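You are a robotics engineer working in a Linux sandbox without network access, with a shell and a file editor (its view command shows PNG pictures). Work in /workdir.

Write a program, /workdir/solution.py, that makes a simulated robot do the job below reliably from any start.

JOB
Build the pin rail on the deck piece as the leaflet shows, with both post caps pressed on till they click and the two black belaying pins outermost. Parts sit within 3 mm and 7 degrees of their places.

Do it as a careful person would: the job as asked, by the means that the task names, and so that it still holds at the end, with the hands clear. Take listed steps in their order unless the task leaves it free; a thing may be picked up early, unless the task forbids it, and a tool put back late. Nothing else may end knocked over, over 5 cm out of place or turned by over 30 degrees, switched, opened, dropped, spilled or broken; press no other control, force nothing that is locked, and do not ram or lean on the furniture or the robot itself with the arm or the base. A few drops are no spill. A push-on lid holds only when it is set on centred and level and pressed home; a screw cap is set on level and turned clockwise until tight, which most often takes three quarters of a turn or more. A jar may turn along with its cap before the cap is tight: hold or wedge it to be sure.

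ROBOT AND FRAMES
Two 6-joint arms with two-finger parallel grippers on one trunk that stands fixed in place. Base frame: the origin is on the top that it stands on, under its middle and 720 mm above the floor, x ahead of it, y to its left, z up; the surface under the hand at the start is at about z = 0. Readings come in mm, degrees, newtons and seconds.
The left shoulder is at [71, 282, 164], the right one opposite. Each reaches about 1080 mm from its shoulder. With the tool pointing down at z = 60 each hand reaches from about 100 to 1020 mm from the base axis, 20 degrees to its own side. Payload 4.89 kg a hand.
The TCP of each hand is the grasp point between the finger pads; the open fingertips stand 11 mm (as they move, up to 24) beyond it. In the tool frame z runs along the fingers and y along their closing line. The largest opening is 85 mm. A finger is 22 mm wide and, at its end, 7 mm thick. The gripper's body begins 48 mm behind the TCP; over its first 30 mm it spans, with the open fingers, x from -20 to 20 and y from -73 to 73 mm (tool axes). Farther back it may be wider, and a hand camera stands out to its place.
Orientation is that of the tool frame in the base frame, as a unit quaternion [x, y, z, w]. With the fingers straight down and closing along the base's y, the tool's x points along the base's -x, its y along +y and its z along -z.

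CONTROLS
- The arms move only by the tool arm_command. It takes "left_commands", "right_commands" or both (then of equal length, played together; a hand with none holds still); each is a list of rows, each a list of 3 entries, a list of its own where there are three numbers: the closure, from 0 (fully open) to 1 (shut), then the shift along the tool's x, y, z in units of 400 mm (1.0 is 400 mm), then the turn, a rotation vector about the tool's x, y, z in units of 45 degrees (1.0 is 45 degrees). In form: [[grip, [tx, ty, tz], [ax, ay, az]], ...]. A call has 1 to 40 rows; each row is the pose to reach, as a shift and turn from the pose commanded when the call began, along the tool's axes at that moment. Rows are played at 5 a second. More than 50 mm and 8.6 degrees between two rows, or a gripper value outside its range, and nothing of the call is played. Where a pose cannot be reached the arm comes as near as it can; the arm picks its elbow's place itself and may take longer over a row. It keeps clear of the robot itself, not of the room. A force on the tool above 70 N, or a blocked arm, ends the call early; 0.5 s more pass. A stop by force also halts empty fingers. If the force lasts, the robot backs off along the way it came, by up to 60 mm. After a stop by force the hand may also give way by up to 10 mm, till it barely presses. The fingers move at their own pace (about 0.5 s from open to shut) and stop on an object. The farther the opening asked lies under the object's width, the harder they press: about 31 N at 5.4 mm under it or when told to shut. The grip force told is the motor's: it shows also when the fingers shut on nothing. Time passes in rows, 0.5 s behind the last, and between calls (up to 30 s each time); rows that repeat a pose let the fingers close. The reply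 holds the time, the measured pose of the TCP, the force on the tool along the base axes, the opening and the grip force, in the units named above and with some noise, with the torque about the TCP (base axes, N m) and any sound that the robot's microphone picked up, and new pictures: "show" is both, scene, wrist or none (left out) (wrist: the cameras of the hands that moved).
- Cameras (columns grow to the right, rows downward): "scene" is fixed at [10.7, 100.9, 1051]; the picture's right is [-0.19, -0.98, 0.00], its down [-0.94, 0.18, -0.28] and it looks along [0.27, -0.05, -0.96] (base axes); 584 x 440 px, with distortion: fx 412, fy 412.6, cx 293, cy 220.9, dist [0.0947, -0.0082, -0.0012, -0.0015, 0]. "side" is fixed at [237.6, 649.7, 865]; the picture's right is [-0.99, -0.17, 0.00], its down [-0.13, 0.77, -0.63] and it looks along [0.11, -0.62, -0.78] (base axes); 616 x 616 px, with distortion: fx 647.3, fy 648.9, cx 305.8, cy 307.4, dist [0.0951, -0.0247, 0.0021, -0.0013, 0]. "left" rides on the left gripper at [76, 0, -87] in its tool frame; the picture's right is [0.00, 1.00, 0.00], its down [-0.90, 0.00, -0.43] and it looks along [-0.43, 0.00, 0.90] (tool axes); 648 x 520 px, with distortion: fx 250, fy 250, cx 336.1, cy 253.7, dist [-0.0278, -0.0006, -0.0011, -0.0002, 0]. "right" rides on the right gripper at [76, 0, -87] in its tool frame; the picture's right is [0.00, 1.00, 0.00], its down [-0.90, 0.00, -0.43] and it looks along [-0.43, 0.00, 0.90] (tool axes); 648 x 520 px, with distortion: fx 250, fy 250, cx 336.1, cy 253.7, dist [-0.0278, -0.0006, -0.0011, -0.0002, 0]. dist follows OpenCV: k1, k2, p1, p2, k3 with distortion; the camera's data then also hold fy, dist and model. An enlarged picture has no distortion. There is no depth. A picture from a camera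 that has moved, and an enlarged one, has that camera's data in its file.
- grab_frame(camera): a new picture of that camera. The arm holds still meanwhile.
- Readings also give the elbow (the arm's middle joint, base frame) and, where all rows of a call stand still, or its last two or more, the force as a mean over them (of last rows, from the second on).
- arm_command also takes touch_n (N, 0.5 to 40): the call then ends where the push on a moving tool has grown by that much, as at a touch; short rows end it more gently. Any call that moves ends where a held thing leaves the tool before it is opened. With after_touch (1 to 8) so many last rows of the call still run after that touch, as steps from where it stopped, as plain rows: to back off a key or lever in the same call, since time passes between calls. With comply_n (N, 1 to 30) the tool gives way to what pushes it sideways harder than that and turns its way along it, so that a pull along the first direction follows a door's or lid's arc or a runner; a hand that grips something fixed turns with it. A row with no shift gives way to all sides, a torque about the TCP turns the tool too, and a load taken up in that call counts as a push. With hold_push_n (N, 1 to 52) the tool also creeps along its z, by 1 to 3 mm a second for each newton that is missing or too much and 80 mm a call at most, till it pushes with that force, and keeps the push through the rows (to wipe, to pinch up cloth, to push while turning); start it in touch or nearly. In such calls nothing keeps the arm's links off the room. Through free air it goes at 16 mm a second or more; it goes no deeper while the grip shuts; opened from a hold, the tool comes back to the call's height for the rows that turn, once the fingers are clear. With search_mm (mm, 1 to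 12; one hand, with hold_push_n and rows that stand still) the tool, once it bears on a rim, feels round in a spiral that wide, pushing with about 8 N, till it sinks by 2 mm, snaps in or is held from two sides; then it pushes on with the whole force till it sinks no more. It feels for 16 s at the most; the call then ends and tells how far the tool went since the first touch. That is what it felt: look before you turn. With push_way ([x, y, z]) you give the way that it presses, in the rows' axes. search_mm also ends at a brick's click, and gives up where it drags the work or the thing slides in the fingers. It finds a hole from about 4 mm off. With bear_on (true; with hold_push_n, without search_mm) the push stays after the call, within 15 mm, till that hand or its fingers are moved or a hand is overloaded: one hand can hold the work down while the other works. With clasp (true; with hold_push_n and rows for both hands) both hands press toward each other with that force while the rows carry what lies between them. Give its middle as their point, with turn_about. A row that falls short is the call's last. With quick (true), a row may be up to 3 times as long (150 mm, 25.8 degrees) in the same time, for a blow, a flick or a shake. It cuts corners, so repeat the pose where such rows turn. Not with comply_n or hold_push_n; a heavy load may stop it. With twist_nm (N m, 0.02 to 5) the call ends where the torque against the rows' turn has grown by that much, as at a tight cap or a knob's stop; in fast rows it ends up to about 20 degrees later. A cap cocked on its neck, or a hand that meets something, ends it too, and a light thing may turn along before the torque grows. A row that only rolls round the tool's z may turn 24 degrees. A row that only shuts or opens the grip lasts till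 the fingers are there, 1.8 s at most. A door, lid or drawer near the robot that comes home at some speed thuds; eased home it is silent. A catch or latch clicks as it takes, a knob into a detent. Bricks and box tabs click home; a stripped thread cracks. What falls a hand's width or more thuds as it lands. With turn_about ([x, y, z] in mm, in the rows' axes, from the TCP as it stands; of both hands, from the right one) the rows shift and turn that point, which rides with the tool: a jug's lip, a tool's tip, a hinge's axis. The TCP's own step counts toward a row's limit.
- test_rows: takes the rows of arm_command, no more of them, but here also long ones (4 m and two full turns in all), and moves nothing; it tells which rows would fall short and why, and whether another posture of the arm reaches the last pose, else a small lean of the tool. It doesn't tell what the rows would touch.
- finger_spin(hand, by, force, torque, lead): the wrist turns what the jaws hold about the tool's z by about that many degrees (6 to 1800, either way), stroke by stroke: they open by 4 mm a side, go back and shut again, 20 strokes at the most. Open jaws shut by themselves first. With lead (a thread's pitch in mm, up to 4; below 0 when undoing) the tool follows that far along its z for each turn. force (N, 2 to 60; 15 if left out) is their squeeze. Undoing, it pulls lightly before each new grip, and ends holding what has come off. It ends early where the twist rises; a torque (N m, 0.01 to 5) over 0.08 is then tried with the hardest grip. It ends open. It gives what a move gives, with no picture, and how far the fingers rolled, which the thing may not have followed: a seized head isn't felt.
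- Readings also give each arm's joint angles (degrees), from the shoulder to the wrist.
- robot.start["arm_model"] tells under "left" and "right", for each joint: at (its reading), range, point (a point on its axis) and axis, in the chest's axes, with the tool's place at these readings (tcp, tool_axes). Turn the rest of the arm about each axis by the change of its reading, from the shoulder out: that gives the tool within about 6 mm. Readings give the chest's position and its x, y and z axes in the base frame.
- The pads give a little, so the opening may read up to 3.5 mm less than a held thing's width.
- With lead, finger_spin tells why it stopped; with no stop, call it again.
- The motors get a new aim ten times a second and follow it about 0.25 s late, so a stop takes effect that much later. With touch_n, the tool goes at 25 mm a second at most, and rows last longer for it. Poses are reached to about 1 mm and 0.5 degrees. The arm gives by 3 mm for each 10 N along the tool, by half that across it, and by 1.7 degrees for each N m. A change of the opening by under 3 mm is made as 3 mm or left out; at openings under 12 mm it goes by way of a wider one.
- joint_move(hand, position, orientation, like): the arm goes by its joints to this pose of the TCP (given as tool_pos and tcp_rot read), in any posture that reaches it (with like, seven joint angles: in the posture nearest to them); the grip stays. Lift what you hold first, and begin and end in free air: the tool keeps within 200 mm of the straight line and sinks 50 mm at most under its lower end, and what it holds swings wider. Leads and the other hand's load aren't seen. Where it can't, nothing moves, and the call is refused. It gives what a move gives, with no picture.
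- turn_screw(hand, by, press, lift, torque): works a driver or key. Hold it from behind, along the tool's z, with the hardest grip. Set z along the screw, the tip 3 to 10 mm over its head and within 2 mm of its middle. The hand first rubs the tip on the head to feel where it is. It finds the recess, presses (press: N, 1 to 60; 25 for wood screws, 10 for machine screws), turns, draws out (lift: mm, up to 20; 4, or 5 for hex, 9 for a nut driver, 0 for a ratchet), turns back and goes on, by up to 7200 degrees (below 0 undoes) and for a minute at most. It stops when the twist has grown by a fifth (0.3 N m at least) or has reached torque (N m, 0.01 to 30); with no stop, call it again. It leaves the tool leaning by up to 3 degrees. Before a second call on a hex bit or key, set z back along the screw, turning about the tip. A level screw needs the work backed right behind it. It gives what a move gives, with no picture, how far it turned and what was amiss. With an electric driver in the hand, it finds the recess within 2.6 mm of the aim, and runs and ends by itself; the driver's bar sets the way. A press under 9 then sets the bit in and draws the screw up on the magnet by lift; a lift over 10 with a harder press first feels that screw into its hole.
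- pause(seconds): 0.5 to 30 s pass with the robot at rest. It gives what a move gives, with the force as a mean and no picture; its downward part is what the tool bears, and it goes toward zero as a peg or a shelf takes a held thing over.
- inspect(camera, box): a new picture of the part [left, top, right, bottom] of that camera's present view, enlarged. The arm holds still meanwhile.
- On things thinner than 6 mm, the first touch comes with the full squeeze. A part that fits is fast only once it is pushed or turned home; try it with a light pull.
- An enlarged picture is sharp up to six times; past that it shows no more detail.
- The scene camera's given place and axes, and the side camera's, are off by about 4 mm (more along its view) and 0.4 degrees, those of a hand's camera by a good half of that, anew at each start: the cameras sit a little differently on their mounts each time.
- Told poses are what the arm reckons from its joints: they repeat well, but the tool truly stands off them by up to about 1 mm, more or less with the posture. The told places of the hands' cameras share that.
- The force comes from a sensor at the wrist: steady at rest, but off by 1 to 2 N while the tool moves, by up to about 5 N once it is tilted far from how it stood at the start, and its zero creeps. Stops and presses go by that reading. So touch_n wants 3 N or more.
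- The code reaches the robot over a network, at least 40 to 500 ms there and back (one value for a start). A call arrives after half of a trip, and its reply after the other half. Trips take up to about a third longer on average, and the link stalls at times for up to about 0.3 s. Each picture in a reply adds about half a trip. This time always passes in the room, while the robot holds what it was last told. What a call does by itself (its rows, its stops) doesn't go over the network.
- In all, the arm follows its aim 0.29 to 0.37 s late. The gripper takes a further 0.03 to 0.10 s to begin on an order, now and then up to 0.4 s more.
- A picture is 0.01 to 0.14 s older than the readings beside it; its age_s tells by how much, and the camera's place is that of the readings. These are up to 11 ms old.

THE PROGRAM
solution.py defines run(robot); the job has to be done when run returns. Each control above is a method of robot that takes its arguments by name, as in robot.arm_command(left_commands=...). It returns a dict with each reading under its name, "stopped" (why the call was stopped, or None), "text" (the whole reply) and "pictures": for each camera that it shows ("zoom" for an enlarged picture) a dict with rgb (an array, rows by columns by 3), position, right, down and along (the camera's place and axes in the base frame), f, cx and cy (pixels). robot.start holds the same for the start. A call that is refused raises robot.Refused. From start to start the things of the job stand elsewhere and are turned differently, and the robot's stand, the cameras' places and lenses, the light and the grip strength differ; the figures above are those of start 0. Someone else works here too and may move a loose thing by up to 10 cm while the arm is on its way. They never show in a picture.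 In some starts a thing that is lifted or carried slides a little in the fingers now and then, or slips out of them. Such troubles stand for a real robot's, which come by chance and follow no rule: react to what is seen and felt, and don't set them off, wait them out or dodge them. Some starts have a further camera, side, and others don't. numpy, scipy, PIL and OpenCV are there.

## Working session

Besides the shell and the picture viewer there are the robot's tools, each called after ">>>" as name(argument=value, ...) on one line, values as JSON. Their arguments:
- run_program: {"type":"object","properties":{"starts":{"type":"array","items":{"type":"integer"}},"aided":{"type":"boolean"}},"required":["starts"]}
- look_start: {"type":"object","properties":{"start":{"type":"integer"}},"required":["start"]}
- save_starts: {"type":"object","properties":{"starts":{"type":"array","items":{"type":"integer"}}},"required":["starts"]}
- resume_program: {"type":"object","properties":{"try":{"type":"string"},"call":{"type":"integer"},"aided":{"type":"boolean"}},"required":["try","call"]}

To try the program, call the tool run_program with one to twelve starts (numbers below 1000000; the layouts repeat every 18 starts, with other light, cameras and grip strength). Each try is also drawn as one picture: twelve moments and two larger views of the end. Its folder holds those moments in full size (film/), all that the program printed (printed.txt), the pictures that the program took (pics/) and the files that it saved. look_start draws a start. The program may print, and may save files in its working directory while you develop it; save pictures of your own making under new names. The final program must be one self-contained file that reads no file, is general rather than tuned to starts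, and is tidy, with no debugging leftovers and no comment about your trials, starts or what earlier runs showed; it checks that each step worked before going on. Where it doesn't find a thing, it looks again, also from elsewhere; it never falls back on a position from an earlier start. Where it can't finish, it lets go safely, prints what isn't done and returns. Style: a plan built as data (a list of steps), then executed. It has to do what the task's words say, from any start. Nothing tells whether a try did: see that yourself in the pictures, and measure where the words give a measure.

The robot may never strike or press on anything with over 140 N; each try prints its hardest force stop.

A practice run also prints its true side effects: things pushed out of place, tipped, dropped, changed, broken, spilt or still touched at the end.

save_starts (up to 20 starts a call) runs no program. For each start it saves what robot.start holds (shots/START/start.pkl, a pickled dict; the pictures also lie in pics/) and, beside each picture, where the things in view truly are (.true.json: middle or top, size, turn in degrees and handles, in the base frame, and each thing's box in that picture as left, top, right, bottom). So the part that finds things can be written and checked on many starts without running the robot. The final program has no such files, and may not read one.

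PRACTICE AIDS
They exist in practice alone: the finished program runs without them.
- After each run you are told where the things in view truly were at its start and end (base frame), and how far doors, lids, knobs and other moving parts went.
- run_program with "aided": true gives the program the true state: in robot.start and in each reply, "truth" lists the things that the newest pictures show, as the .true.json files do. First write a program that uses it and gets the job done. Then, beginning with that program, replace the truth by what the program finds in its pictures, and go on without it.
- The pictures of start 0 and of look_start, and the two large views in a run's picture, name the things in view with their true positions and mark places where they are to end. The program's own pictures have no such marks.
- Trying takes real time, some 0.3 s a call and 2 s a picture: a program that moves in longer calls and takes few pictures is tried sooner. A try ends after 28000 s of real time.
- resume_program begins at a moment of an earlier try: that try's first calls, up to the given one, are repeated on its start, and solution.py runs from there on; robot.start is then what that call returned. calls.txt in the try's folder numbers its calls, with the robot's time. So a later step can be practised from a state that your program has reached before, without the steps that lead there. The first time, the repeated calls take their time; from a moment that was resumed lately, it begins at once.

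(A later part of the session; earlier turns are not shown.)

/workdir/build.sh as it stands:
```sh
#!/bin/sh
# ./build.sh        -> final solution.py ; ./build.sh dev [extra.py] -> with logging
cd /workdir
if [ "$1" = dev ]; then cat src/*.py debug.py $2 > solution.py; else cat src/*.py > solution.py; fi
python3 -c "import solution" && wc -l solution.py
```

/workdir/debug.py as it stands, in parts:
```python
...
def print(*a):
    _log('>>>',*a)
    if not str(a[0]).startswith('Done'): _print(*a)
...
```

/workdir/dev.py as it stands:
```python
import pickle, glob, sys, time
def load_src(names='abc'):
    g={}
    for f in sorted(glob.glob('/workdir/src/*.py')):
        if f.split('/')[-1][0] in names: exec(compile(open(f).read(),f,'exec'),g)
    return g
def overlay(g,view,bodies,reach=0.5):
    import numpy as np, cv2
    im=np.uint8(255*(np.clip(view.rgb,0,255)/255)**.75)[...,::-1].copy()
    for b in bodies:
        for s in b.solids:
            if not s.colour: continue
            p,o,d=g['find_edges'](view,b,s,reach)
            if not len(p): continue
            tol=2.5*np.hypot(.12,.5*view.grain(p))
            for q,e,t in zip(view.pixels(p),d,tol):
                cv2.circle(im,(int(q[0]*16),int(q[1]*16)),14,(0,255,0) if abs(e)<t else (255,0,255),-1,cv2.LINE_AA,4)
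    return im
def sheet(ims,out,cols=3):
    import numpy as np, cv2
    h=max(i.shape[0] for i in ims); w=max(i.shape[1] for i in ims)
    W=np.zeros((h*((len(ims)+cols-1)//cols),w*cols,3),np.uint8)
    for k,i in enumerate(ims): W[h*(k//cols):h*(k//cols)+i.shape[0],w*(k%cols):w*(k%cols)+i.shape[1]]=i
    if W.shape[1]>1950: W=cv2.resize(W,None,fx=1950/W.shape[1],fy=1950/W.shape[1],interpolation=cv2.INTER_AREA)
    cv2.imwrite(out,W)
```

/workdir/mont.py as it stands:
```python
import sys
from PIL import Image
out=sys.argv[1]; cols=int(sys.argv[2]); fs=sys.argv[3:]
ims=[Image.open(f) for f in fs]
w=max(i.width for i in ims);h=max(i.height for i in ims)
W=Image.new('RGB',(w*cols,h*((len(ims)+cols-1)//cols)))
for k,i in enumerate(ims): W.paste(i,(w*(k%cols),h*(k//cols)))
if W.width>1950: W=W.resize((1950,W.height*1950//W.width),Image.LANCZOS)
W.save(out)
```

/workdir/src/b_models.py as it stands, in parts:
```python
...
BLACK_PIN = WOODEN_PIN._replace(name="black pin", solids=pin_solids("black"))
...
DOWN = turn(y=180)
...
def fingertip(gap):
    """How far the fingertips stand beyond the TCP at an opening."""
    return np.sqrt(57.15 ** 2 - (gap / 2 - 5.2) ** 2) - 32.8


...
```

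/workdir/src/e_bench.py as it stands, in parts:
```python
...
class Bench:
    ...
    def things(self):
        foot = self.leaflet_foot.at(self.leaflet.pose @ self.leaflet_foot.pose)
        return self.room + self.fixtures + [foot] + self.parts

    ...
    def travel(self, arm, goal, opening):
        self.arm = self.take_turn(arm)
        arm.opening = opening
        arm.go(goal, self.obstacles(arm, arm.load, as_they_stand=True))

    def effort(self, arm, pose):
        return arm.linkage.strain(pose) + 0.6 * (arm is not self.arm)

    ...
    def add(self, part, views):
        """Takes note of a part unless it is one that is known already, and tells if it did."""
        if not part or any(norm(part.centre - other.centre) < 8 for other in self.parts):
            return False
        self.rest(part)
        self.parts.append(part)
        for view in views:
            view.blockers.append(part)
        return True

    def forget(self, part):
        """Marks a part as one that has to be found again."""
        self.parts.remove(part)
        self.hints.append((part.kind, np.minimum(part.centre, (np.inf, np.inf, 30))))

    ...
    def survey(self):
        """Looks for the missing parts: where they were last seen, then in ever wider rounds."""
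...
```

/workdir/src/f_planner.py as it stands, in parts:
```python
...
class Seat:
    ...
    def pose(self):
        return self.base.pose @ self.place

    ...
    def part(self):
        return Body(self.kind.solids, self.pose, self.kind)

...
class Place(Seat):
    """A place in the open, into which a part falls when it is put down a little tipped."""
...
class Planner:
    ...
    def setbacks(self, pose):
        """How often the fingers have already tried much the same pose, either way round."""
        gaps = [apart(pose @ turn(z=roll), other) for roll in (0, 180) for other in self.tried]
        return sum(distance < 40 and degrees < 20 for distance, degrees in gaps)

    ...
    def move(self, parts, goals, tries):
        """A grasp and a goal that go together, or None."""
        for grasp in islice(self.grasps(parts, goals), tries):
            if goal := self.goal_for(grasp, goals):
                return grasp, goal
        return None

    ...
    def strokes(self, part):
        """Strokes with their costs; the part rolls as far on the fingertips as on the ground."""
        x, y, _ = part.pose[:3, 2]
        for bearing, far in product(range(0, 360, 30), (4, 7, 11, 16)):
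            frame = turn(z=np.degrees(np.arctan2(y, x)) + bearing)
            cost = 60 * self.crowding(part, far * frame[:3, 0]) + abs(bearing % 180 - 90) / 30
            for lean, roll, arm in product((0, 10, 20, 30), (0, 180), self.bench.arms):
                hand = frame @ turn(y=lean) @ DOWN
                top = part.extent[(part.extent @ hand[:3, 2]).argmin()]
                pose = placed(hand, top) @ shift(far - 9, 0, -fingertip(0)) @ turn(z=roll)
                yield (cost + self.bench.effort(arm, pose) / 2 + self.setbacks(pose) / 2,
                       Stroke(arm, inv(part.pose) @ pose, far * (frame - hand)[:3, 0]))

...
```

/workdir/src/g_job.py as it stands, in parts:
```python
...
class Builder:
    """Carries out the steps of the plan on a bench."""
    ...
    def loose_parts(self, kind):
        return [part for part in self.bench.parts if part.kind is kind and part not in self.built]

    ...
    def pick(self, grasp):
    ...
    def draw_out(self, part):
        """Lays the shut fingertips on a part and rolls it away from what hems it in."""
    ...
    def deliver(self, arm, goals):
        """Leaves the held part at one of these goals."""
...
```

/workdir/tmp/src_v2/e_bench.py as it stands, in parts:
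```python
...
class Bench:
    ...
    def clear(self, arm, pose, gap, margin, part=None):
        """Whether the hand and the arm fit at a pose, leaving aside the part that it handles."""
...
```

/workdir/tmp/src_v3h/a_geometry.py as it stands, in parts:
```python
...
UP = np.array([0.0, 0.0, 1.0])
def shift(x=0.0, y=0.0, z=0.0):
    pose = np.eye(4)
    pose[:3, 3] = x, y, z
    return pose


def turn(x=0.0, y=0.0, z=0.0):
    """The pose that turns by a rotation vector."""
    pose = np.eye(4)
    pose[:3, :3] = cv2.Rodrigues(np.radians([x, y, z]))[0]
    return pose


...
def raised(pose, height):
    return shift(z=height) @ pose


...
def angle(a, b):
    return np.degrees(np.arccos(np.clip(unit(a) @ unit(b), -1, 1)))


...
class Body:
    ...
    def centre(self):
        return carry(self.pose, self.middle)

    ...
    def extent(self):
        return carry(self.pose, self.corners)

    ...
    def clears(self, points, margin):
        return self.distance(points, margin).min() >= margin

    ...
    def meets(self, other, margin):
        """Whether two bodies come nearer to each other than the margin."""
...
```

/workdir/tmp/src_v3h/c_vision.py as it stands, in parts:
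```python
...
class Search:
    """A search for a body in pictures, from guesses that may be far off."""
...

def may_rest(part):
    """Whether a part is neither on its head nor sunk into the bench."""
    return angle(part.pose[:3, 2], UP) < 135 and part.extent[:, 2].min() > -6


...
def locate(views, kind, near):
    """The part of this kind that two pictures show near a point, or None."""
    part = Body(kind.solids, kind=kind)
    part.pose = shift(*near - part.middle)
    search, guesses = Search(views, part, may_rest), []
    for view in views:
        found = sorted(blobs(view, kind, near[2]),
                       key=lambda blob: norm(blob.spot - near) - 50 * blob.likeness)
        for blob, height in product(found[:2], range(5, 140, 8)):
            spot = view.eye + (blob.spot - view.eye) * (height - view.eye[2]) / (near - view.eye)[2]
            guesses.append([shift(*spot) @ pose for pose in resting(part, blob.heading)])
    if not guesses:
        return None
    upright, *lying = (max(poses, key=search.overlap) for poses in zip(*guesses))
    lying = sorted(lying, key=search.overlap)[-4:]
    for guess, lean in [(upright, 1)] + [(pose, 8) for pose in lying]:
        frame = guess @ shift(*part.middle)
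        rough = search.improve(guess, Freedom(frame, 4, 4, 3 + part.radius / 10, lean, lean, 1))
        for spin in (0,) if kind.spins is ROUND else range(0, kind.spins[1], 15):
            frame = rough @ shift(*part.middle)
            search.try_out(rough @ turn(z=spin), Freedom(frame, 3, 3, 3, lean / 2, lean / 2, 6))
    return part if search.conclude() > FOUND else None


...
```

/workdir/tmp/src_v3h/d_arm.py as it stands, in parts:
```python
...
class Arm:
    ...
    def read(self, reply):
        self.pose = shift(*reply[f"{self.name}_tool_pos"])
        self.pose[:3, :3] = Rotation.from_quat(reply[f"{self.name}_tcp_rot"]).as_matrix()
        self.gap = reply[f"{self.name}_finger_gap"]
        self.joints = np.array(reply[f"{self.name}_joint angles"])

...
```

```bash
cd /workdir; grep -v "face\|  test\|rim q\|holders" runs/050_start232/log.txt | sed 's/  */ /g' | cut -c1-210 | grep -v "cmd.*gap 8[45]" | head -90
```

```text
[7 566s] calibrated right 0.86 [-1.36 0.71 -4.78] [0.16 0.07 0.22] deck [280.47 50.19 35.01] [-0.01 0.03 -0.06] leaflet [570.39 90.62] [164.18 124.48 85.07]
[15 579s] calibrated left 0.88 [-0.99 0.59 0.18] [ 0.21 0.09 -0. ] deck [280.04 49.87 35.01] [-0.01 0.03 -0.21] leaflet [570.07 89.53] [148.39 112.47 77.18]
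[23 586s] blobs 19 black pin [(-0.1, [274.0, -119.0, 20.0]), (-0.47, [456.0, 30.0, 20.0])]
[23 586s] blobs 23 black pin []
[32 602s] locate black pin [ 274. -119. 20.] 2.7s [329.6 -60.4 93.1] [340.8 -36.8 108.8] z[-0.37 -0.77 -0.51] x[ 0.26 0.45 -0.86] q 0.56 fill 0.90 
[34 602s] MOVE black pin 1.5s Seat [ 214.4 -124.9 9.1] z[0. 0. 1.] x[ 1. -0. -0.] left tool [314.8 -90.1 90.2] z[ 0.41 0.78 -0.48] x[-0.19 -0.45 -0.87] grip [-14.6 0. 60.4] z[ 0.87 -0. -0.5 ] x[ 0.5 -0. 0.87] 1
[36 612s] cmd left 19 [313.1, -90.1, 150.6] F [0.5, 2.5, 1.3] gap 19.6 
[37 612s] track black pin 0.3s q 0.00 fill 0.00 [329.6 -60.4 93.1] inhand [ 6.08 0.21 73.32] [ 49.74 0.1 -28.43]
[37 612s] >>> Trouble with 'set a black pin in hole 6': the black pin is not to be seen where it was
[39 618s] cmd left 26 [546.9, 425.5, 353.4] F [0.9, -0.1, 0.0] gap 19.6 
[40 620s] cmd left 5 [539.9, 469.4, 369.4] F [0.7, -0.5, 0.2] gap 19.6 
[44 626s] blobs 44 black pin [(0.14, [280.0, -114.0, 20.0]), (0.02, [460.0, 38.0, 20.0])]
[52 637s] locate black pin [ 280. -114. 20.] 1.0s None
[60 649s] locate black pin [460. 38. 20.] 1.0s [465.3 33.2 6.5] [465.6 2.7 5.7] z[-0.01 1. 0.03] x[-0.03 0.02 -1. ] q 0.95 fill 0.93 
[82 649s] MOVE black pin 16.8s Place [369.7 -36. 15. ] z[ 0. 1. -0.] x[-0. -0. -1.] left tool [458.3 32.7 20.7] z[-0.03 0.02 -1. ] x[-1. -0.01 0.03] grip [-14.9 7.5 30.5] z[ 1. -0. 0.] x[0. 1. 0.] 61 81 back [ 
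[84 673s] cmd left 20 [458.4, 31.3, 80.8] F [-0.1, -0.3, 0.4] gap 81.2 
[85 673s] track black pin 0.2s q 0.99 fill 0.93 [465.6 33.2 6.5] inhand [ -9.98 -30.89 74.27] [-0.01 57.3 0.01]
[86 675s] cmd left 2 [458.4, 31.6, 75.5] F [0.6, -0.5, 0.9] gap 81.2 
[87 678s] cmd left 11 {'touch_n': 5} [458.5, 32.5, 26.5] F [-0.4, -0.3, 1.2] gap 81.2 
[88 679s] cmd left 4 {'touch_n': 4} [458.4, 32.5, 20.3] F [0.7, -0.3, 0.4] gap 81.2 
[89 680s] cmd left 3 [458.4, 32.5, 20.5] F [0.4, -0.5, 0.7] gap 60.9 
[90 682s] cmd left 6 [458.4, 31.2, 66.1] F [0.3, -0.4, -0.3] gap 60.9 
[93 687s] cmd left 14 [366.1, -4.7, 71.2] F [0.8, -0.3, 1.0] gap 60.9 
[93 687s] hover 0.7s [366.1 -4.7 71.2] z[-0.26 0. -0.97] x[-0.97 0.02 0.26] lean 15
[94 690s] cmd left 25 {'touch_n': 4} [366.0, -5.1, 31.6] F [0.8, -0.6, 1.2] gap 60.9 stopped in row 16 (left hand): the force on the tool changed by as muc
[95 692s] cmd left 3 [366.0, -5.1, 31.5] F [0.4, -0.4, 1.1] gap 67.9 
[96 694s] cmd left 6 [365.7, -4.7, 81.5] F [0.6, 0.0, 0.8] gap 67.9 
[100 698s] blobs 100 black pin [(-0.36, [280.0, -114.0, 20.0]), (0.57, [366.0, -2.0, 20.0])]
[109 712s] locate black pin [366. -2. 20.] 1.2s [367.2 -5.4 14.4] [366.9 -35.9 13.7] z[0.01 1. 0.02] x[ 0.02 0.02 -1. ] q 0.95 fill 0.95 
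[111 712s] MOVE black pin 1.5s Seat [ 279.4 -125.1 9. ] z[0. 0. 1.] x[ 1. -0. -0.] left tool [367.2 25.1 35.3] z[ 0. -0.69 -0.72] x[-0.02 -0.72 0.69] grip [-20. 0. 61.4] z[ 0.71 0. -0.71] x[-0.71 0. -0.71] 12 3
[113 721s] cmd left 21 [365.6, 25.0, 94.7] F [-0.2, -1.9, 1.9] gap 31.8 
[114 721s] track black pin 0.3s q 0.99 fill 0.91 [367.7 -4.5 15.2] inhand [-12.04 -0.84 99.82] [-40.6 -0.05 -40.43]
[115 722s] cmd left 2 [366.9, 25.9, 90.8] F [-0.6, -1.1, 2.7] gap 31.8 
[116 725s] cmd left 11 {'touch_n': 5} [367.3, 26.1, 41.3] F [-1.1, -1.6, 2.2] gap 31.8 
[117 727s] cmd left 4 {'touch_n': 4} [367.4, 26.1, 35.4] F [-0.3, -1.9, 2.1] gap 31.8 
[118 728s] cmd left 3 [367.5, 26.1, 35.5] F [-0.2, -2.1, 2.8] gap 11.5 
[119 730s] cmd left 6 [367.3, 26.0, 80.5] F [-1.0, -1.6, 1.3] gap 11.5 
[122 737s] cmd left 26 [339.5, -17.4, 149.2] F [0.0, -0.7, 0.3] gap 11.5 
[123 743s] cmd left 26 [259.4, -125.2, 221.9] F [-0.2, 0.4, -0.2] gap 11.5 
[124 746s] cmd left 9 [259.3, -124.5, 111.8] F [-0.7, 0.6, 0.4] gap 11.5 
[124 746s] hover 1.1s [ 259.3 -124.5 111.8] z[ 0.7 -0.01 -0.71] x[-0.71 0. -0.7 ] lean 45
[125 746s] held black pin 0.5s q 1.00 fill 0.95 [ 278.8 -124.4 80.5] inhand [29. 0.32 58.31] [-40.01 -0.23 -41.01]
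[125 746s] sight q 0.98 [-0.24 0.47 0.29] [0.09 0.06 0.04]
[129 750s] sight q 0.91 [ 0.7 -0.35 0.72] [-0. 0.01 0.15]
[129 750s] held2 black pin 0.9s q 0.99 fill 0.93 [ 279.2 -124.4 80.4] inhand [28.86 0.33 58.56] [-40.13 -0.25 -40.89]
[132 755s] hover 0.1s [ 258.6 -124.4 111.8] z[ 0.7 -0.01 -0.71] x[-0.71 0. -0.7 ] lean 45
[133 757s] cmd left 4 [258.7, -124.4, 96.6] F [-0.4, 0.5, -0.3] gap 11.5 
[134 762s] cmd left 29 {'touch_n': 4} [258.5, -124.8, 71.4] F [-0.4, 0.3, 0.9] gap 11.5 stopped in row 25 (left hand): the force on the tool changed by as muc
[134 762s] misfit lower black pin [0.34 0.04] q 0.99
[135 762s] sight q 0.83 [ 0.15 -0.16 -0.13] [ 0.04 -0.04 0.02]
[135 762s] misfit shows_at black pin [ 0.45 -0.2 ] q 1.00
[136 764s] cmd left 3 [258.4, -124.9, 71.4] F [-0.5, 0.5, 0.7] gap 19.2 
[137 766s] cmd left 6 [258.9, -124.1, 121.4] F [0.1, 0.3, 0.3] gap 19.6 
[138 766s] sight q 0.98 [-0.03 0.35 0.17] [0.06 0.01 0.05]
[138 766s] misfit shows_at black pin [0.49 0.96] q 0.93
[140 766s] MOVE black pin 1.0s SEAT left tool [ 279.4 -125.1 72.4] z[-0. -0. -1.] x[-0.5 -0.86 0. ] grip [-0. -0. 63.3] z[ 0. 0. -1.] x[-0.5 -0.87 -0. ] 12 32 back [ 0. -0. 1.]
[142 773s] cmd left 23 [279.7, -125.2, 132.1] F [0.0, -0.3, 0.7] gap 32.5 
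[143 773s] track black pin 0.3s q 0.93 fill 0.96 [ 281.6 -124.7 39.6] inhand [ -1.16 -0.77 123.23] [ -0.59 -1.41 -57.28]
[144 774s] cmd left 2 [282.3, -124.8, 127.4] F [-0.5, -0.9, 1.3] gap 32.5 
[145 777s] cmd left 11 {'touch_n': 5} [282.4, -124.7, 78.7] F [0.2, -0.5, 0.6] gap 32.5 
[146 779s] cmd left 4 {'touch_n': 4} [282.7, -124.8, 72.7] F [0.1, -0.6, 0.7] gap 32.5 
[147 780s] cmd left 3 [282.7, -124.8, 72.9] F [-0.2, -0.8, 1.0] gap 11.2 
[148 782s] cmd left 6 [282.6, -124.5, 117.2] F [-0.6, -0.5, 0.0] gap 11.2 
[151 789s] cmd left 26 [279.0, 119.5, 224.7] F [0.6, -0.6, 0.2] gap 11.2 
[152 790s] cmd left 3 [281.1, 119.8, 197.4] F [-0.2, -0.6, 0.4] gap 11.2 
[152 790s] hover 0.6s [281.1 119.8 197.4] z[ 0. -0. -1.] x[-0.51 -0.86 0. ] lean 0
[153 790s] held black pin 0.5s q 0.96 fill 0.95 [280.6 119.4 164.5] inhand [ 0.48 0.83 63.75] [ -0.58 -0.74 -57.29]
[153 790s] sight q 0.99 [0.5 0.32 0.4 ] [-0.24 0.15 0.13]
[153 790s] misfit measure black pin [0.92 0.02] q 0.95
[155 792s] cmd left 2 [281.0, 119.7, 197.3] F [0.5, -0.9, 0.0] gap 11.2 
[155 792s] hover 0.0s [281. 119.7 197.3] z[ 0.02 0. -1. ] x[-0.51 -0.86 -0.01] lean 1
[156 794s] cmd left 4 [281.0, 120.6, 180.8] F [0.4, -0.5, 0.8] gap 11.2 
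[157 795s] cmd left 3 [281.3, 120.4, 180.8] F [0.1, -0.4, 0.2] gap 11.2 
[158 796s] cmd left 3 [281.4, 120.4, 181.8] F [0.2, -0.7, 0.4] gap 11.2 
[159 803s] cmd left 37 {'touch_n': 4} [280.3, 119.8, 145.8] F [-0.1, -0.2, 0.9] gap 11.2 stopped in row 33 (left hand): the force on the tool changed by as muc
[159 803s] misfit lower black pin [ 0.78 -0.36] q 0.95
[160 803s] sight q 1.00 [-0.31 -0.1 -0.05] [-0.01 -0.09 -0.04]
[160 803s] misfit shows_at black pin [ 0.13 -0.72] q 0.87
[161 805s] cmd left 3 [280.3, 119.8, 145.8] F [-0.1, -0.5, 0.4] gap 18.9 
[162 807s] cmd left 6 [280.3, 120.4, 196.0] F [-0.4, -0.6, 0.5] gap 18.9 
[163 807s] sight q 1.00 [0.37 0.01 0.15] [-0.03 0.03 0.11]
[163 807s] misfit shows_at black pin [ 0.33 -0.47] q 0.98
[163 807s] >>> Done: set a black pin in hole 6
[167 812s] sight q 0.94 [-1.18 -0.47 0.36] [-0.13 0.36 -0.16]
[167 812s] misfit shows_at post [ 0.26 -0. ] q 0.93
[167 812s] sight q 0.93 [-0.3 -0.27 -0.08] [-0.15 0.35 -0.12]
[167 812s] misfit shows_at post [0.25 0.06] q 0.97
[167 812s] sight q 0.93 [0.34 0.11 0.19] [-0.15 0.35 -0.05]
[167 812s] misfit shows_at rail [0.48 0.05] q 0.95
[167 812s] sight q 0.93 [0.33 0.15 0.42] [-0.14 0.36 -0.03]
```

```bash
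cd /workdir && python3 - <<'EOF'
def sub(f,a,b):
    s=open(f).read(); assert s.count(a)==1,(f,a,s.count(a)); open(f,'w').write(s.replace(a,b))
sub('src/e_bench.py','''        """Takes note of a part unless it is one that is known already, and tells if it did."""
        if not part or any(norm(part.centre - other.centre) < 8 for other in self.parts):
''','''        """Takes note of a part unless it is known already or would float, and tells if it did."""
        if (not part or any(norm(part.centre - other.centre) < 8 for other in self.parts)
                or not any(part.meets(thing, 15) for thing in self.things())):
''')
EOF
cat > x_stroke.py <<'EOF'

_co=Builder.carry_out
def _exp(B,plan,*a):
    b=B.bench; seat=plan[12].seat
    def pin():
        b.survey(); p=B.loose_parts(BLACK_PIN)[0]; print('pin',p.centre.round(1),p.pose[:2,2].round(2)); return p
    b.hints.append((BLACK_PIN,np.array([465,33,10.])))
    for _ in range(2): B.draw_out(pin())
    for side in (1,-1):
        p=pin(); B.planner.tried.clear(); b.looks.clear()
        att=turn(y=90)@shift(*-p.middle)
        goals=[Place(BLACK_PIN,b.board,shift(-10+side*62,10,6)@turn(z=yaw)@att,45) for yaw in (90,270)]
        grasp,goal=B.planner.move([p],goals,40); B.pick(grasp); B.deliver(grasp.arm,[goal]); p=pin(); arm=b.arms[1]
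        hand=turn(z=90-90*side)@turn(y=25)@DOWN@turn(z=180)
        x,y=b.deck.pose[0,3],p.centre[1]
        at=lambda d:shift(x+side*d,y,9+6.5)@hand@shift(z=-fingertip(0))
        b.travel(arm,raised(at(95),40),0); arm.move(at(95),5,touch_n=5); arm.move(at(49),2,touch_n=3); arm.move(raised(at(80),40),10); b.forget(p)
        for _ in range(2): B.draw_out(pin())
    pin(); _co(B,plan,*a)
Builder.carry_out=_exp
EOF
cat x_res.py x_stroke.py > x_tmp.py; ./build.sh dev x_tmp.py
```

```text
2221 solution.py
```

>>> resume_program(try="048_start232", call=360)

```text
start 232: the program ran to its end; ended at 978 s after 235 calls; force stops 0; side effects: none; picture: runs/051_start232/film.png
truly, at the start (base frame, mm): bitt post middle [340.0, 225.0, 60.0], turned -90.0 degrees; bitt post middle [340.0, 280.0, 60.0], turned -90.0 degrees; pin rail middle [193.0, 50.0, 16.0], turned -90.0 degrees; iron belaying pin middle [345.0, -180.0, 40.0], turned -90.0 degrees; wooden belaying pin middle [345.0, -125.0, 40.0], turned -90.0 degrees; wooden belaying pin middle [280.0, -125.0, 40.0], turned -90.0 degrees; wooden belaying pin middle [280.0, -180.0, 40.0], turned -90.0 degrees; wooden belaying pin middle [215.0, -180.0, 40.0], turned -90.0 degrees; iron belaying pin middle [215.0, -125.0, 40.0], turned -90.0 degrees; post cap middle [182.0, 264.0, 21.0], turned -3.0 degrees; post cap middle [426.0, 312.0, 12.0], turned 80.0 degrees; pin rail leaflet middle [569.0, 87.0, 133.0], turned -91.0 degrees; deck piece middle [280.0, 50.0, 22.0], turned -90.0 degrees; pin rail board middle [290.0, 50.0, 16.0], turned -90.0 degrees
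truly, at the end (base frame, mm): bitt post middle [280.0, -54.0, 71.0], turned -90.0 degrees; bitt post middle [280.0, 154.0, 71.0], turned -90.0 degrees; pin rail middle [281.0, 50.0, 107.0], turned -90.0 degrees; iron belaying pin middle [333.0, 60.0, 14.0], turned -1.0 degrees; wooden belaying pin middle [281.0, 8.0, 113.0], turned -30.0 degrees; wooden belaying pin middle [281.0, 36.0, 113.0], turned -90.0 degrees; wooden belaying pin middle [281.0, 93.0, 113.0], turned -30.0 degrees; wooden belaying pin middle [281.0, 65.0, 113.0], turned -30.0 degrees; iron belaying pin middle [281.0, -19.0, 113.0], turned -30.0 degrees; post cap middle [280.0, 154.0, 126.0], turned 30.0 degrees; post cap middle [280.0, -54.0, 126.0], turned 47.0 degrees; deck piece middle [280.0, 50.0, 22.0], turned -90.0 degrees; pin rail board middle [290.0, 50.0, 16.0], turned -90.0 degrees; pin rail leaflet middle [569.0, 87.0, 133.0], turned -91.0 degrees
pin [465.7  33.2   5.7] [-0.01  1.  ]
pin [457.3  32.8   5.7] [-0.05  1.  ]
pin [442.4  32.5   5.5] [-0.11  0.99]
pin [344.7  59.1  14.4] [0.01 1.  ]
pin [330.6  59.3  14.8] [0.01 1.  ]
pin [330.6  59.   14.6] [-0.04  1.  ]
pin [332.9  46.7   5.4] [-0.06  1.  ]
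Traceback (most recent call last):
  File "solution.py", line 2173, in run
    try: _run(_Proxy(robot))
         ~~~~^^^^^^^^^^^^^^^
  File "solution.py", line 2199, in _run
    B.carry_out(plan,1,3); print(len(B.done),'of',len(plan))
    ~~~~~~~~~~~^^^^^^^^^^
  File "solution.py", line 2214, in _exp
    grasp,goal=B.planner.move([p],goals,40); B.pick(grasp); B.deliver(grasp.arm,[goal]); p=pin(); arm=b.arms[1]
    ^^^^^^^^^^
TypeError: cannot unpack non-iterable NoneType object
```

```bash
cd /workdir; grep -v "face\|  test\|rim q\|holders\|blobs" runs/051_start232/log.txt | sed 's/  */ /g' | cut -c1-170 | grep -v "cmd.*gap 8[45]" | sed -n '5,17p;48,92p'
```

```text
[28 595s] STROKE black pin 0.4s [465.66 33.15 5.67] foot 1.0 left [457.6 55.4 35.3] z[ 0.34 0. -0.94] x[-0.94 -0.01 -0.34] pull [-21.34 -0.25 -3.76]
[30 600s] cmd left 11 [437.1, 55.7, 91.8] F [0.1, -0.3, 0.7] gap 40.2 
[31 600s] track black pin 0.3s q 0.98 fill 0.95 [464.9 33.2 6.5] inhand [ 3.15 -53.26 90.58] [-0.52 57.28 -1. ]
[32 602s] cmd left 3 [437.1, 55.7, 91.9] F [-0.1, 0.0, 0.8] gap 0.0 
[33 603s] cmd left 2 [439.5, 55.6, 82.8] F [0.2, -0.1, 0.2] gap 0.0 
[34 606s] cmd left 10 {'touch_n': 5} [454.8, 55.3, 41.0] F [-0.3, -0.1, 0.1] gap 0.0 
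[35 608s] cmd left 10 {'touch_n': 3} [458.1, 55.1, 34.8] F [0.0, 0.0, 0.6] gap 0.0 stopped in row 9 (left hand): the force on the tool changed by as much
[36 609s] cmd left 2 [457.8, 55.1, 34.6] F [-0.4, 0.1, 2.1] gap 0.0 
[37 612s] cmd left 12 {'touch_n': 12} [437.1, 54.4, 30.9] F [-0.7, -0.3, 4.6] gap 0.0 
[38 614s] cmd left 7 [416.2, 54.7, 86.1] F [-0.1, 0.2, 0.0] gap 0.0 
[50 633s] locate black pin [458. 32. 20.] 1.1s [457.3 32.8 5. ] [458.7 2.3 4.2] z[-0.05 1. 0.02] x[-0.01 0.02 -1. ] q 0.97 fill 0.86 
[50 633s] >>> pin [457.3 32.8 5.7] [-0.05 1. ]
[51 633s] STROKE black pin 0.5s [457.3 32.77 5.72] foot 1.0 left [463.3 55.4 36.4] z[-0. -0. -1.] x[-1. -0.05 0. ] pull [-31.97 -1.47 0. ]
[113 756s] cmd left 6 [370.0, 59.2, 77.4] F [0.2, -1.0, 1.2] gap 0.0 
[115 762s] cmd left 26 [534.2, 307.6, 300.7] F [0.0, -0.8, 0.7] gap 0.0 
[116 765s] cmd left 14 [540.1, 470.2, 369.1] F [-0.1, -0.7, 0.1] gap 0.0 
[131 791s] locate black pin [335. 56. 20.] 1.1s [330.6 59.3 14.5] [330.2 28.9 13.9] z[0.01 1. 0.02] x[-0.03 0.02 -1. ] q 0.94 fill 0.93 
[131 791s] >>> pin [330.6 59.3 14.8] [0.01 1. ]
[132 791s] STROKE black pin 0.6s [330.61 59.35 14.75] foot 1.0 right [340. 81.6 44.7] z[-0.5 0.01 -0.87] x[-0.87 0.01 0.5 ] pull [29.85 -0.36 -8. ]
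[134 799s] cmd right 26 [370.1, 81.3, 96.8] F [0.5, -1.1, -1.5] gap 39.5 
[135 800s] cmd right 1 [369.9, 81.2, 96.9] F [0.6, -1.1, -1.6] gap 39.5 
[136 800s] track black pin 0.2s q 1.00 fill 0.86 [330.5 59.4 15.1] inhand [ -7.82 -52.84 90.65] [ 0.67 57.28 -0.93]
[137 802s] cmd right 3 [369.9, 81.3, 96.9] F [0.3, -1.2, -1.4] gap 0.0 
[138 803s] cmd right 3 [364.8, 80.9, 87.6] F [0.5, -1.1, -1.4] gap 0.0 
[139 806s] cmd right 10 {'touch_n': 5} [343.0, 81.6, 49.7] F [0.6, -1.4, -1.6] gap 0.0 
[140 808s] cmd right 10 {'touch_n': 3} [339.9, 81.6, 43.8] F [0.8, -1.1, -1.2] gap 0.0 stopped in row 8 (right hand): the force on the tool changed by as muc
[141 809s] cmd right 2 [339.8, 81.6, 43.7] F [1.5, -1.4, 1.3] gap 0.0 
[142 813s] cmd right 17 {'touch_n': 12} [369.2, 81.3, 35.3] F [-1.8, -2.1, 2.3] gap 0.0 
[143 816s] cmd right 8 [398.5, 81.5, 86.8] F [0.3, -1.2, -1.8] gap 0.0 
[145 821s] cmd right 22 [540.3, -323.2, 371.2] F [0.1, 0.4, -0.6] gap 0.0 
[182 884s] locate black pin [333. 75. 20.] 1.1s [330.6 59. 13.6] [331.7 28.5 12.8] z[-0.04 1. 0.03] x[-0.02 0.02 -1. ] q 0.97 fill 0.88 
[182 884s] >>> pin [330.6 59. 14.6] [-0.04 1. ]
[183 884s] STROKE black pin 0.6s [330.61 59.02 14.55] foot 1.0 left [338.9 81.7 44.6] z[-0.5 -0.02 -0.87] x[-0.87 -0.03 0.5 ] pull [29.84 1.08 -8. ]
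[185 892s] cmd left 26 [369.2, 82.9, 186.4] F [0.7, -0.2, 2.1] gap 40.2 
[186 894s] cmd left 5 [368.3, 83.0, 96.5] F [0.7, -0.3, 2.3] gap 40.2 
[187 894s] track black pin 0.2s q 1.00 fill 0.85 [331.5 59.4 15.1] inhand [ -8.65 -52.2 90.38] [ 0.88 57.28 -1.25]
[188 896s] cmd left 3 [368.3, 83.1, 96.6] F [0.7, -0.2, 2.3] gap 0.0 
[189 897s] cmd left 2 [365.1, 82.3, 88.2] F [0.2, -0.3, 1.9] gap 0.0 
[190 900s] cmd left 10 {'touch_n': 5} [343.1, 81.6, 50.4] F [0.4, -0.4, 1.9] gap 0.0 
[191 902s] cmd left 10 {'touch_n': 3} [338.7, 82.3, 43.6] F [0.9, -0.3, 2.4] gap 0.0 stopped in row 10 (left hand): the force on the tool changed by as muc
[192 903s] cmd left 2 [338.3, 82.3, 43.5] F [1.5, -0.1, 4.4] gap 0.0 
[193 907s] cmd left 17 {'touch_n': 12} [367.3, 83.3, 35.0] F [-1.9, -0.6, 4.6] gap 0.0 
[194 910s] cmd left 7 [398.0, 85.0, 86.0] F [0.6, -0.3, 1.9] gap 0.0 
[196 915s] cmd left 21 [541.0, 470.4, 369.0] F [0.2, -0.9, 0.4] gap 0.0 
[235 978s] locate black pin [337. 63. 20.] 0.8s [332.9 46.7 5.4] [334.7 16.2 5.1] z[-0.06 1. 0.01] x[-0.02 0.01 -1. ] q 0.96 fill 1.00 
[235 978s] >>> pin [332.9 46.7 5.4] [-0.06 1. ]
[235 978s] Traceback (most recent call last):
 File "solution.py", line 2173, in run
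 try: _run(_Proxy(robot))
 ~~~~^^^^^^^^^^^^^^^
 File "solution.py", line 2199, in _run
 B.carry_out(plan,1,3); print(len(B.done),'of',len(plan))
 ~~~~~~~~~~~^^^^^^^^^^
 File "solution.py", line 2214, in _exp
 grasp,goal=B.planner.move([p],goals,40); B.pick(grasp); B.deliver(grasp.arm,[goal]); p=pin(); arm=b.arms[1]
 ^^^^^^^^^^
TypeError: cannot unpack non-iterable NoneType object
```

```bash
cd /workdir && python3 - <<'EOF'
def sub(f,a,b):
    s=open(f).read(); assert s.count(a)==1,(f,a,s.count(a)); open(f,'w').write(s.replace(a,b))
sub('src/c_vision.py','''def may_rest(part):
    """Whether a part is neither on its head nor sunk into the bench."""
    return angle(part.pose[:3, 2], UP) < 135 and part.extent[:, 2].min() > -6
''','''def may_rest(part, others):
    """Whether a part is neither on its head nor sunk into the bench or a fixture."""
    return (angle(part.pose[:3, 2], UP) < 135 and part.extent[:, 2].min() > -6
            and all(other.kind or other.clears(part.centre[None], 1) for other in others))
''')
sub('src/c_vision.py','Search(views, part, may_rest), []','Search(views, part, lambda body: may_rest(body, views[0].blockers)), []')
sub('src/f_planner.py','product((0, 10, 20, 30), (0, 180), self.bench.arms)','product((0, 7, 14, 21), (0, 180), self.bench.arms)')
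sub('src/f_planner.py','''                yield (cost + self.bench.effort(arm, pose) / 2 + self.setbacks(pose) / 2,''','''                yield (cost + lean / 8 + (self.bench.effort(arm, pose) + self.setbacks(pose)) / 2,''')
sub('x_stroke.py','arm.move(at(49),2,touch_n=3)','arm.move(at(51),2)')
sub('x_stroke.py','9+6.5','9+7')
sub('x_stroke.py','''    for _ in range(2): B.draw_out(pin())
    for side''','''    for side''')
EOF
cat x_res.py x_stroke.py > x_tmp.py; ./build.sh dev x_tmp.py
```

```text
2221 solution.py
```

>>> resume_program(try="048_start232", call=360)

```text
start 232: the program ran to its end; ended at 1301 s after 417 calls; force stops 0; side effects: none; picture: runs/052_start232/film.png
truly, at the start (base frame, mm): bitt post middle [340.0, 225.0, 60.0], turned -90.0 degrees; bitt post middle [340.0, 280.0, 60.0], turned -90.0 degrees; pin rail middle [193.0, 50.0, 16.0], turned -90.0 degrees; iron belaying pin middle [345.0, -180.0, 40.0], turned -90.0 degrees; wooden belaying pin middle [345.0, -125.0, 40.0], turned -90.0 degrees; wooden belaying pin middle [280.0, -125.0, 40.0], turned -90.0 degrees; wooden belaying pin middle [280.0, -180.0, 40.0], turned -90.0 degrees; wooden belaying pin middle [215.0, -180.0, 40.0], turned -90.0 degrees; iron belaying pin middle [215.0, -125.0, 40.0], turned -90.0 degrees; post cap middle [182.0, 264.0, 21.0], turned -3.0 degrees; post cap middle [426.0, 312.0, 12.0], turned 80.0 degrees; pin rail leaflet middle [569.0, 87.0, 133.0], turned -91.0 degrees; deck piece middle [280.0, 50.0, 22.0], turned -90.0 degrees; pin rail board middle [290.0, 50.0, 16.0], turned -90.0 degrees
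truly, at the end (base frame, mm): bitt post middle [280.0, -54.0, 71.0], turned -90.0 degrees; bitt post middle [280.0, 154.0, 71.0], turned -90.0 degrees; pin rail middle [280.0, 50.0, 107.0], turned -90.0 degrees; iron belaying pin middle [280.0, 120.0, 113.0], turned -166.0 degrees; wooden belaying pin middle [281.0, 8.0, 113.0], turned -30.0 degrees; wooden belaying pin middle [280.0, 36.0, 113.0], turned -90.0 degrees; wooden belaying pin middle [280.0, 93.0, 113.0], turned -30.0 degrees; wooden belaying pin middle [281.0, 64.0, 113.0], turned -30.0 degrees; iron belaying pin middle [280.0, -20.0, 113.0], turned -30.0 degrees; post cap middle [280.0, 154.0, 126.0], turned 30.0 degrees; post cap middle [280.0, -54.0, 126.0], turned 47.0 degrees
pin [465.7  33.1   5.8] [-0.01  1.  ]
pin [344.2  60.1  14.5] [0.01 1.  ]
pin [325.8  59.9  14.7] [0.04 1.  ]
pin [333.8  59.6  14.6] [0.09 1.  ]
pin [352.7  58.2  14.7] [0.1 1. ]
pin [214.6  60.4  14.7] [-0.02 -1.  ]
pin [234.6  60.2  14.7] [-0.05 -1.  ]
pin [226.2  60.8  14.7] [-0.08 -1.  ]
pin [207.1  62.2  14.5] [-0.11 -0.99]
Trouble with 'set a black pin in hole 6': the hand has no room for the black pin as it is held
13 of 13
```

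```bash
cd /workdir; grep -B16 "has no room" runs/052_start232/log.txt | grep -v "rim q" | sed 's/  */ /g' | cut -c1-170 | head -16;  python3 - <<'EOF'
L=[l.split() for l in open('/workdir/runs/048_start225/calls.txt')]
print([(l[0],l[1],l[3][:1]) for l in L if 790<int(l[0])<870 and l[3]!='test_rows'])
EOF
python3 mkres2.py 225:9,10 > x_res.py && ./build.sh dev x_res.py
```

```text
[326 1152s] cmd left 2 [234.1, -135.9, 109.4] F [0.7, 1.4, 3.1] gap 11.5 
[326 1152s] hover 1.2s [ 234.1 -135.9 109.4] z[-0.74 0.44 -0.5 ] x[-0.44 0.24 0.87] lean 60
[327 1152s] held black pin 0.5s q 0.98 fill 0.70 [ 215.6 -124.8 82.2] inhand [-38.82 -0.75 47.97] [ 49.61 0.91 -28.64]
[327 1152s] sight q 0.50 [-2.98 -1.31 0.21] [-0. -0.01 -0.01]
[330 1160s] cmd right 26 [156.6, -208.4, 260.0] F [0.7, 0.6, 0.1] gap 84.7 
[331 1162s] cmd right 5 [148.4, -205.3, 215.8] F [0.5, 1.1, -0.2] gap 84.7 
[331 1162s] face right 1.5s [ 214. -125. 77.] from [ 178. -186. 326.] lean 24
[332 1162s] held2 black pin 0.9s q 0.95 fill 0.73 [ 215.3 -124.6 81.5] inhand [-39.31 -0.74 48.63] [ 49.66 0.94 -28.56]
[334 1162s] test right hand would fall short: row 7, 8 (row 7: the arm would meet the other arm; short by 104.0 mm and 13.0 degrees; another posture of the arm reaches th
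[335 1162s] test right hand would fall short: row 5, 6, 7, 8, 9, 10 (row 5: the arm would meet the robot's body; short by 5.0 mm and 15.0 degrees; another posture of the 
[336 1162s] test right hand would fall short: row 9, 10, 11 (row 9: the arm would meet the other arm; short by 71.0 mm and 18.0 degrees; another posture of the arm reache
[339 1170s] cmd right 10 [235.3, -156.4, 310.8] F [1.6, 0.9, -0.7] gap 84.7 
[339 1170s] face right 3.3s [281. 51. 62.] from [ 282. -172. 416.] lean 38
[340 1170s] deck q 0.85 [280.8 -21.5 35. ] z[0. 0. 1.] x[ 1. -0. -0.]
[342 1178s] cmd right 26 [303.9, -253.8, 370.5] F [0.4, 0.5, -0.2] gap 84.7 
[343 1182s] cmd right 15 [539.6, -324.9, 370.1] F [-0.8, 0.5, -0.1] gap 84.7 
[('791', '1338.9', 'a'), ('792', '1340.7', 'a'), ('793', '1340.9', 'i'), ('827', '1394.4', 'a'), ('830', '1401.0', 'a'), ('831', '1402.8', 'a'), ('832', '1403.0', 'i'), ('835', '1411.0', 'a'), ('836', '1413.0', 'a'), ('837', '1413.3', 'i'), ('840', '1419.5', 'a'), ('841', '1419.6', 'i'), ('844', '1426.5', 'a'), ('845', '1428.3', 'a'), ('846', '1428.6', 'i')]
2202 solution.py225 True [347.39280082   1.28841583] [623.39280082   1.28841583] [0. 0. 3.]
```

```bash
cd /workdir && ls runs/052_start232/o*_3[2-6]*; python3 mont.py tmp/m.jpg 3 runs/052_start232/o*_327_sight.jpg runs/052_start232/o*_340_deck.jpg $(ls runs/052_start232/o*_deck.jpg | tail -1); grep "deck q" runs/052_start232/log.txt; grep -h "deck q" runs/045_*/log.txt runs/026_*/log.txt | wc -l
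```

```text
runs/052_start232/o008_32_track.jpg
runs/052_start232/o048_327_held.jpg
runs/052_start232/o049_327_sight.jpg
runs/052_start232/o050_327_held2.jpg
runs/052_start232/o051_332_held2.jpg
runs/052_start232/o052_340_deck.jpg
runs/052_start232/o053_369_survey.jpg
[316 1136s] deck q 0.76 [280.8  50.7  35. ] z[0. 0. 1.] x[ 1.  0. -0.]
[340 1170s] deck q 0.85 [280.8 -21.5  35. ] z[0. 0. 1.] x[ 1. -0. -0.]
[389 1244s] deck q 0.95 [281.5  49.2  35. ] z[0. 0. 1.] x[ 1.  0. -0.]
76
```

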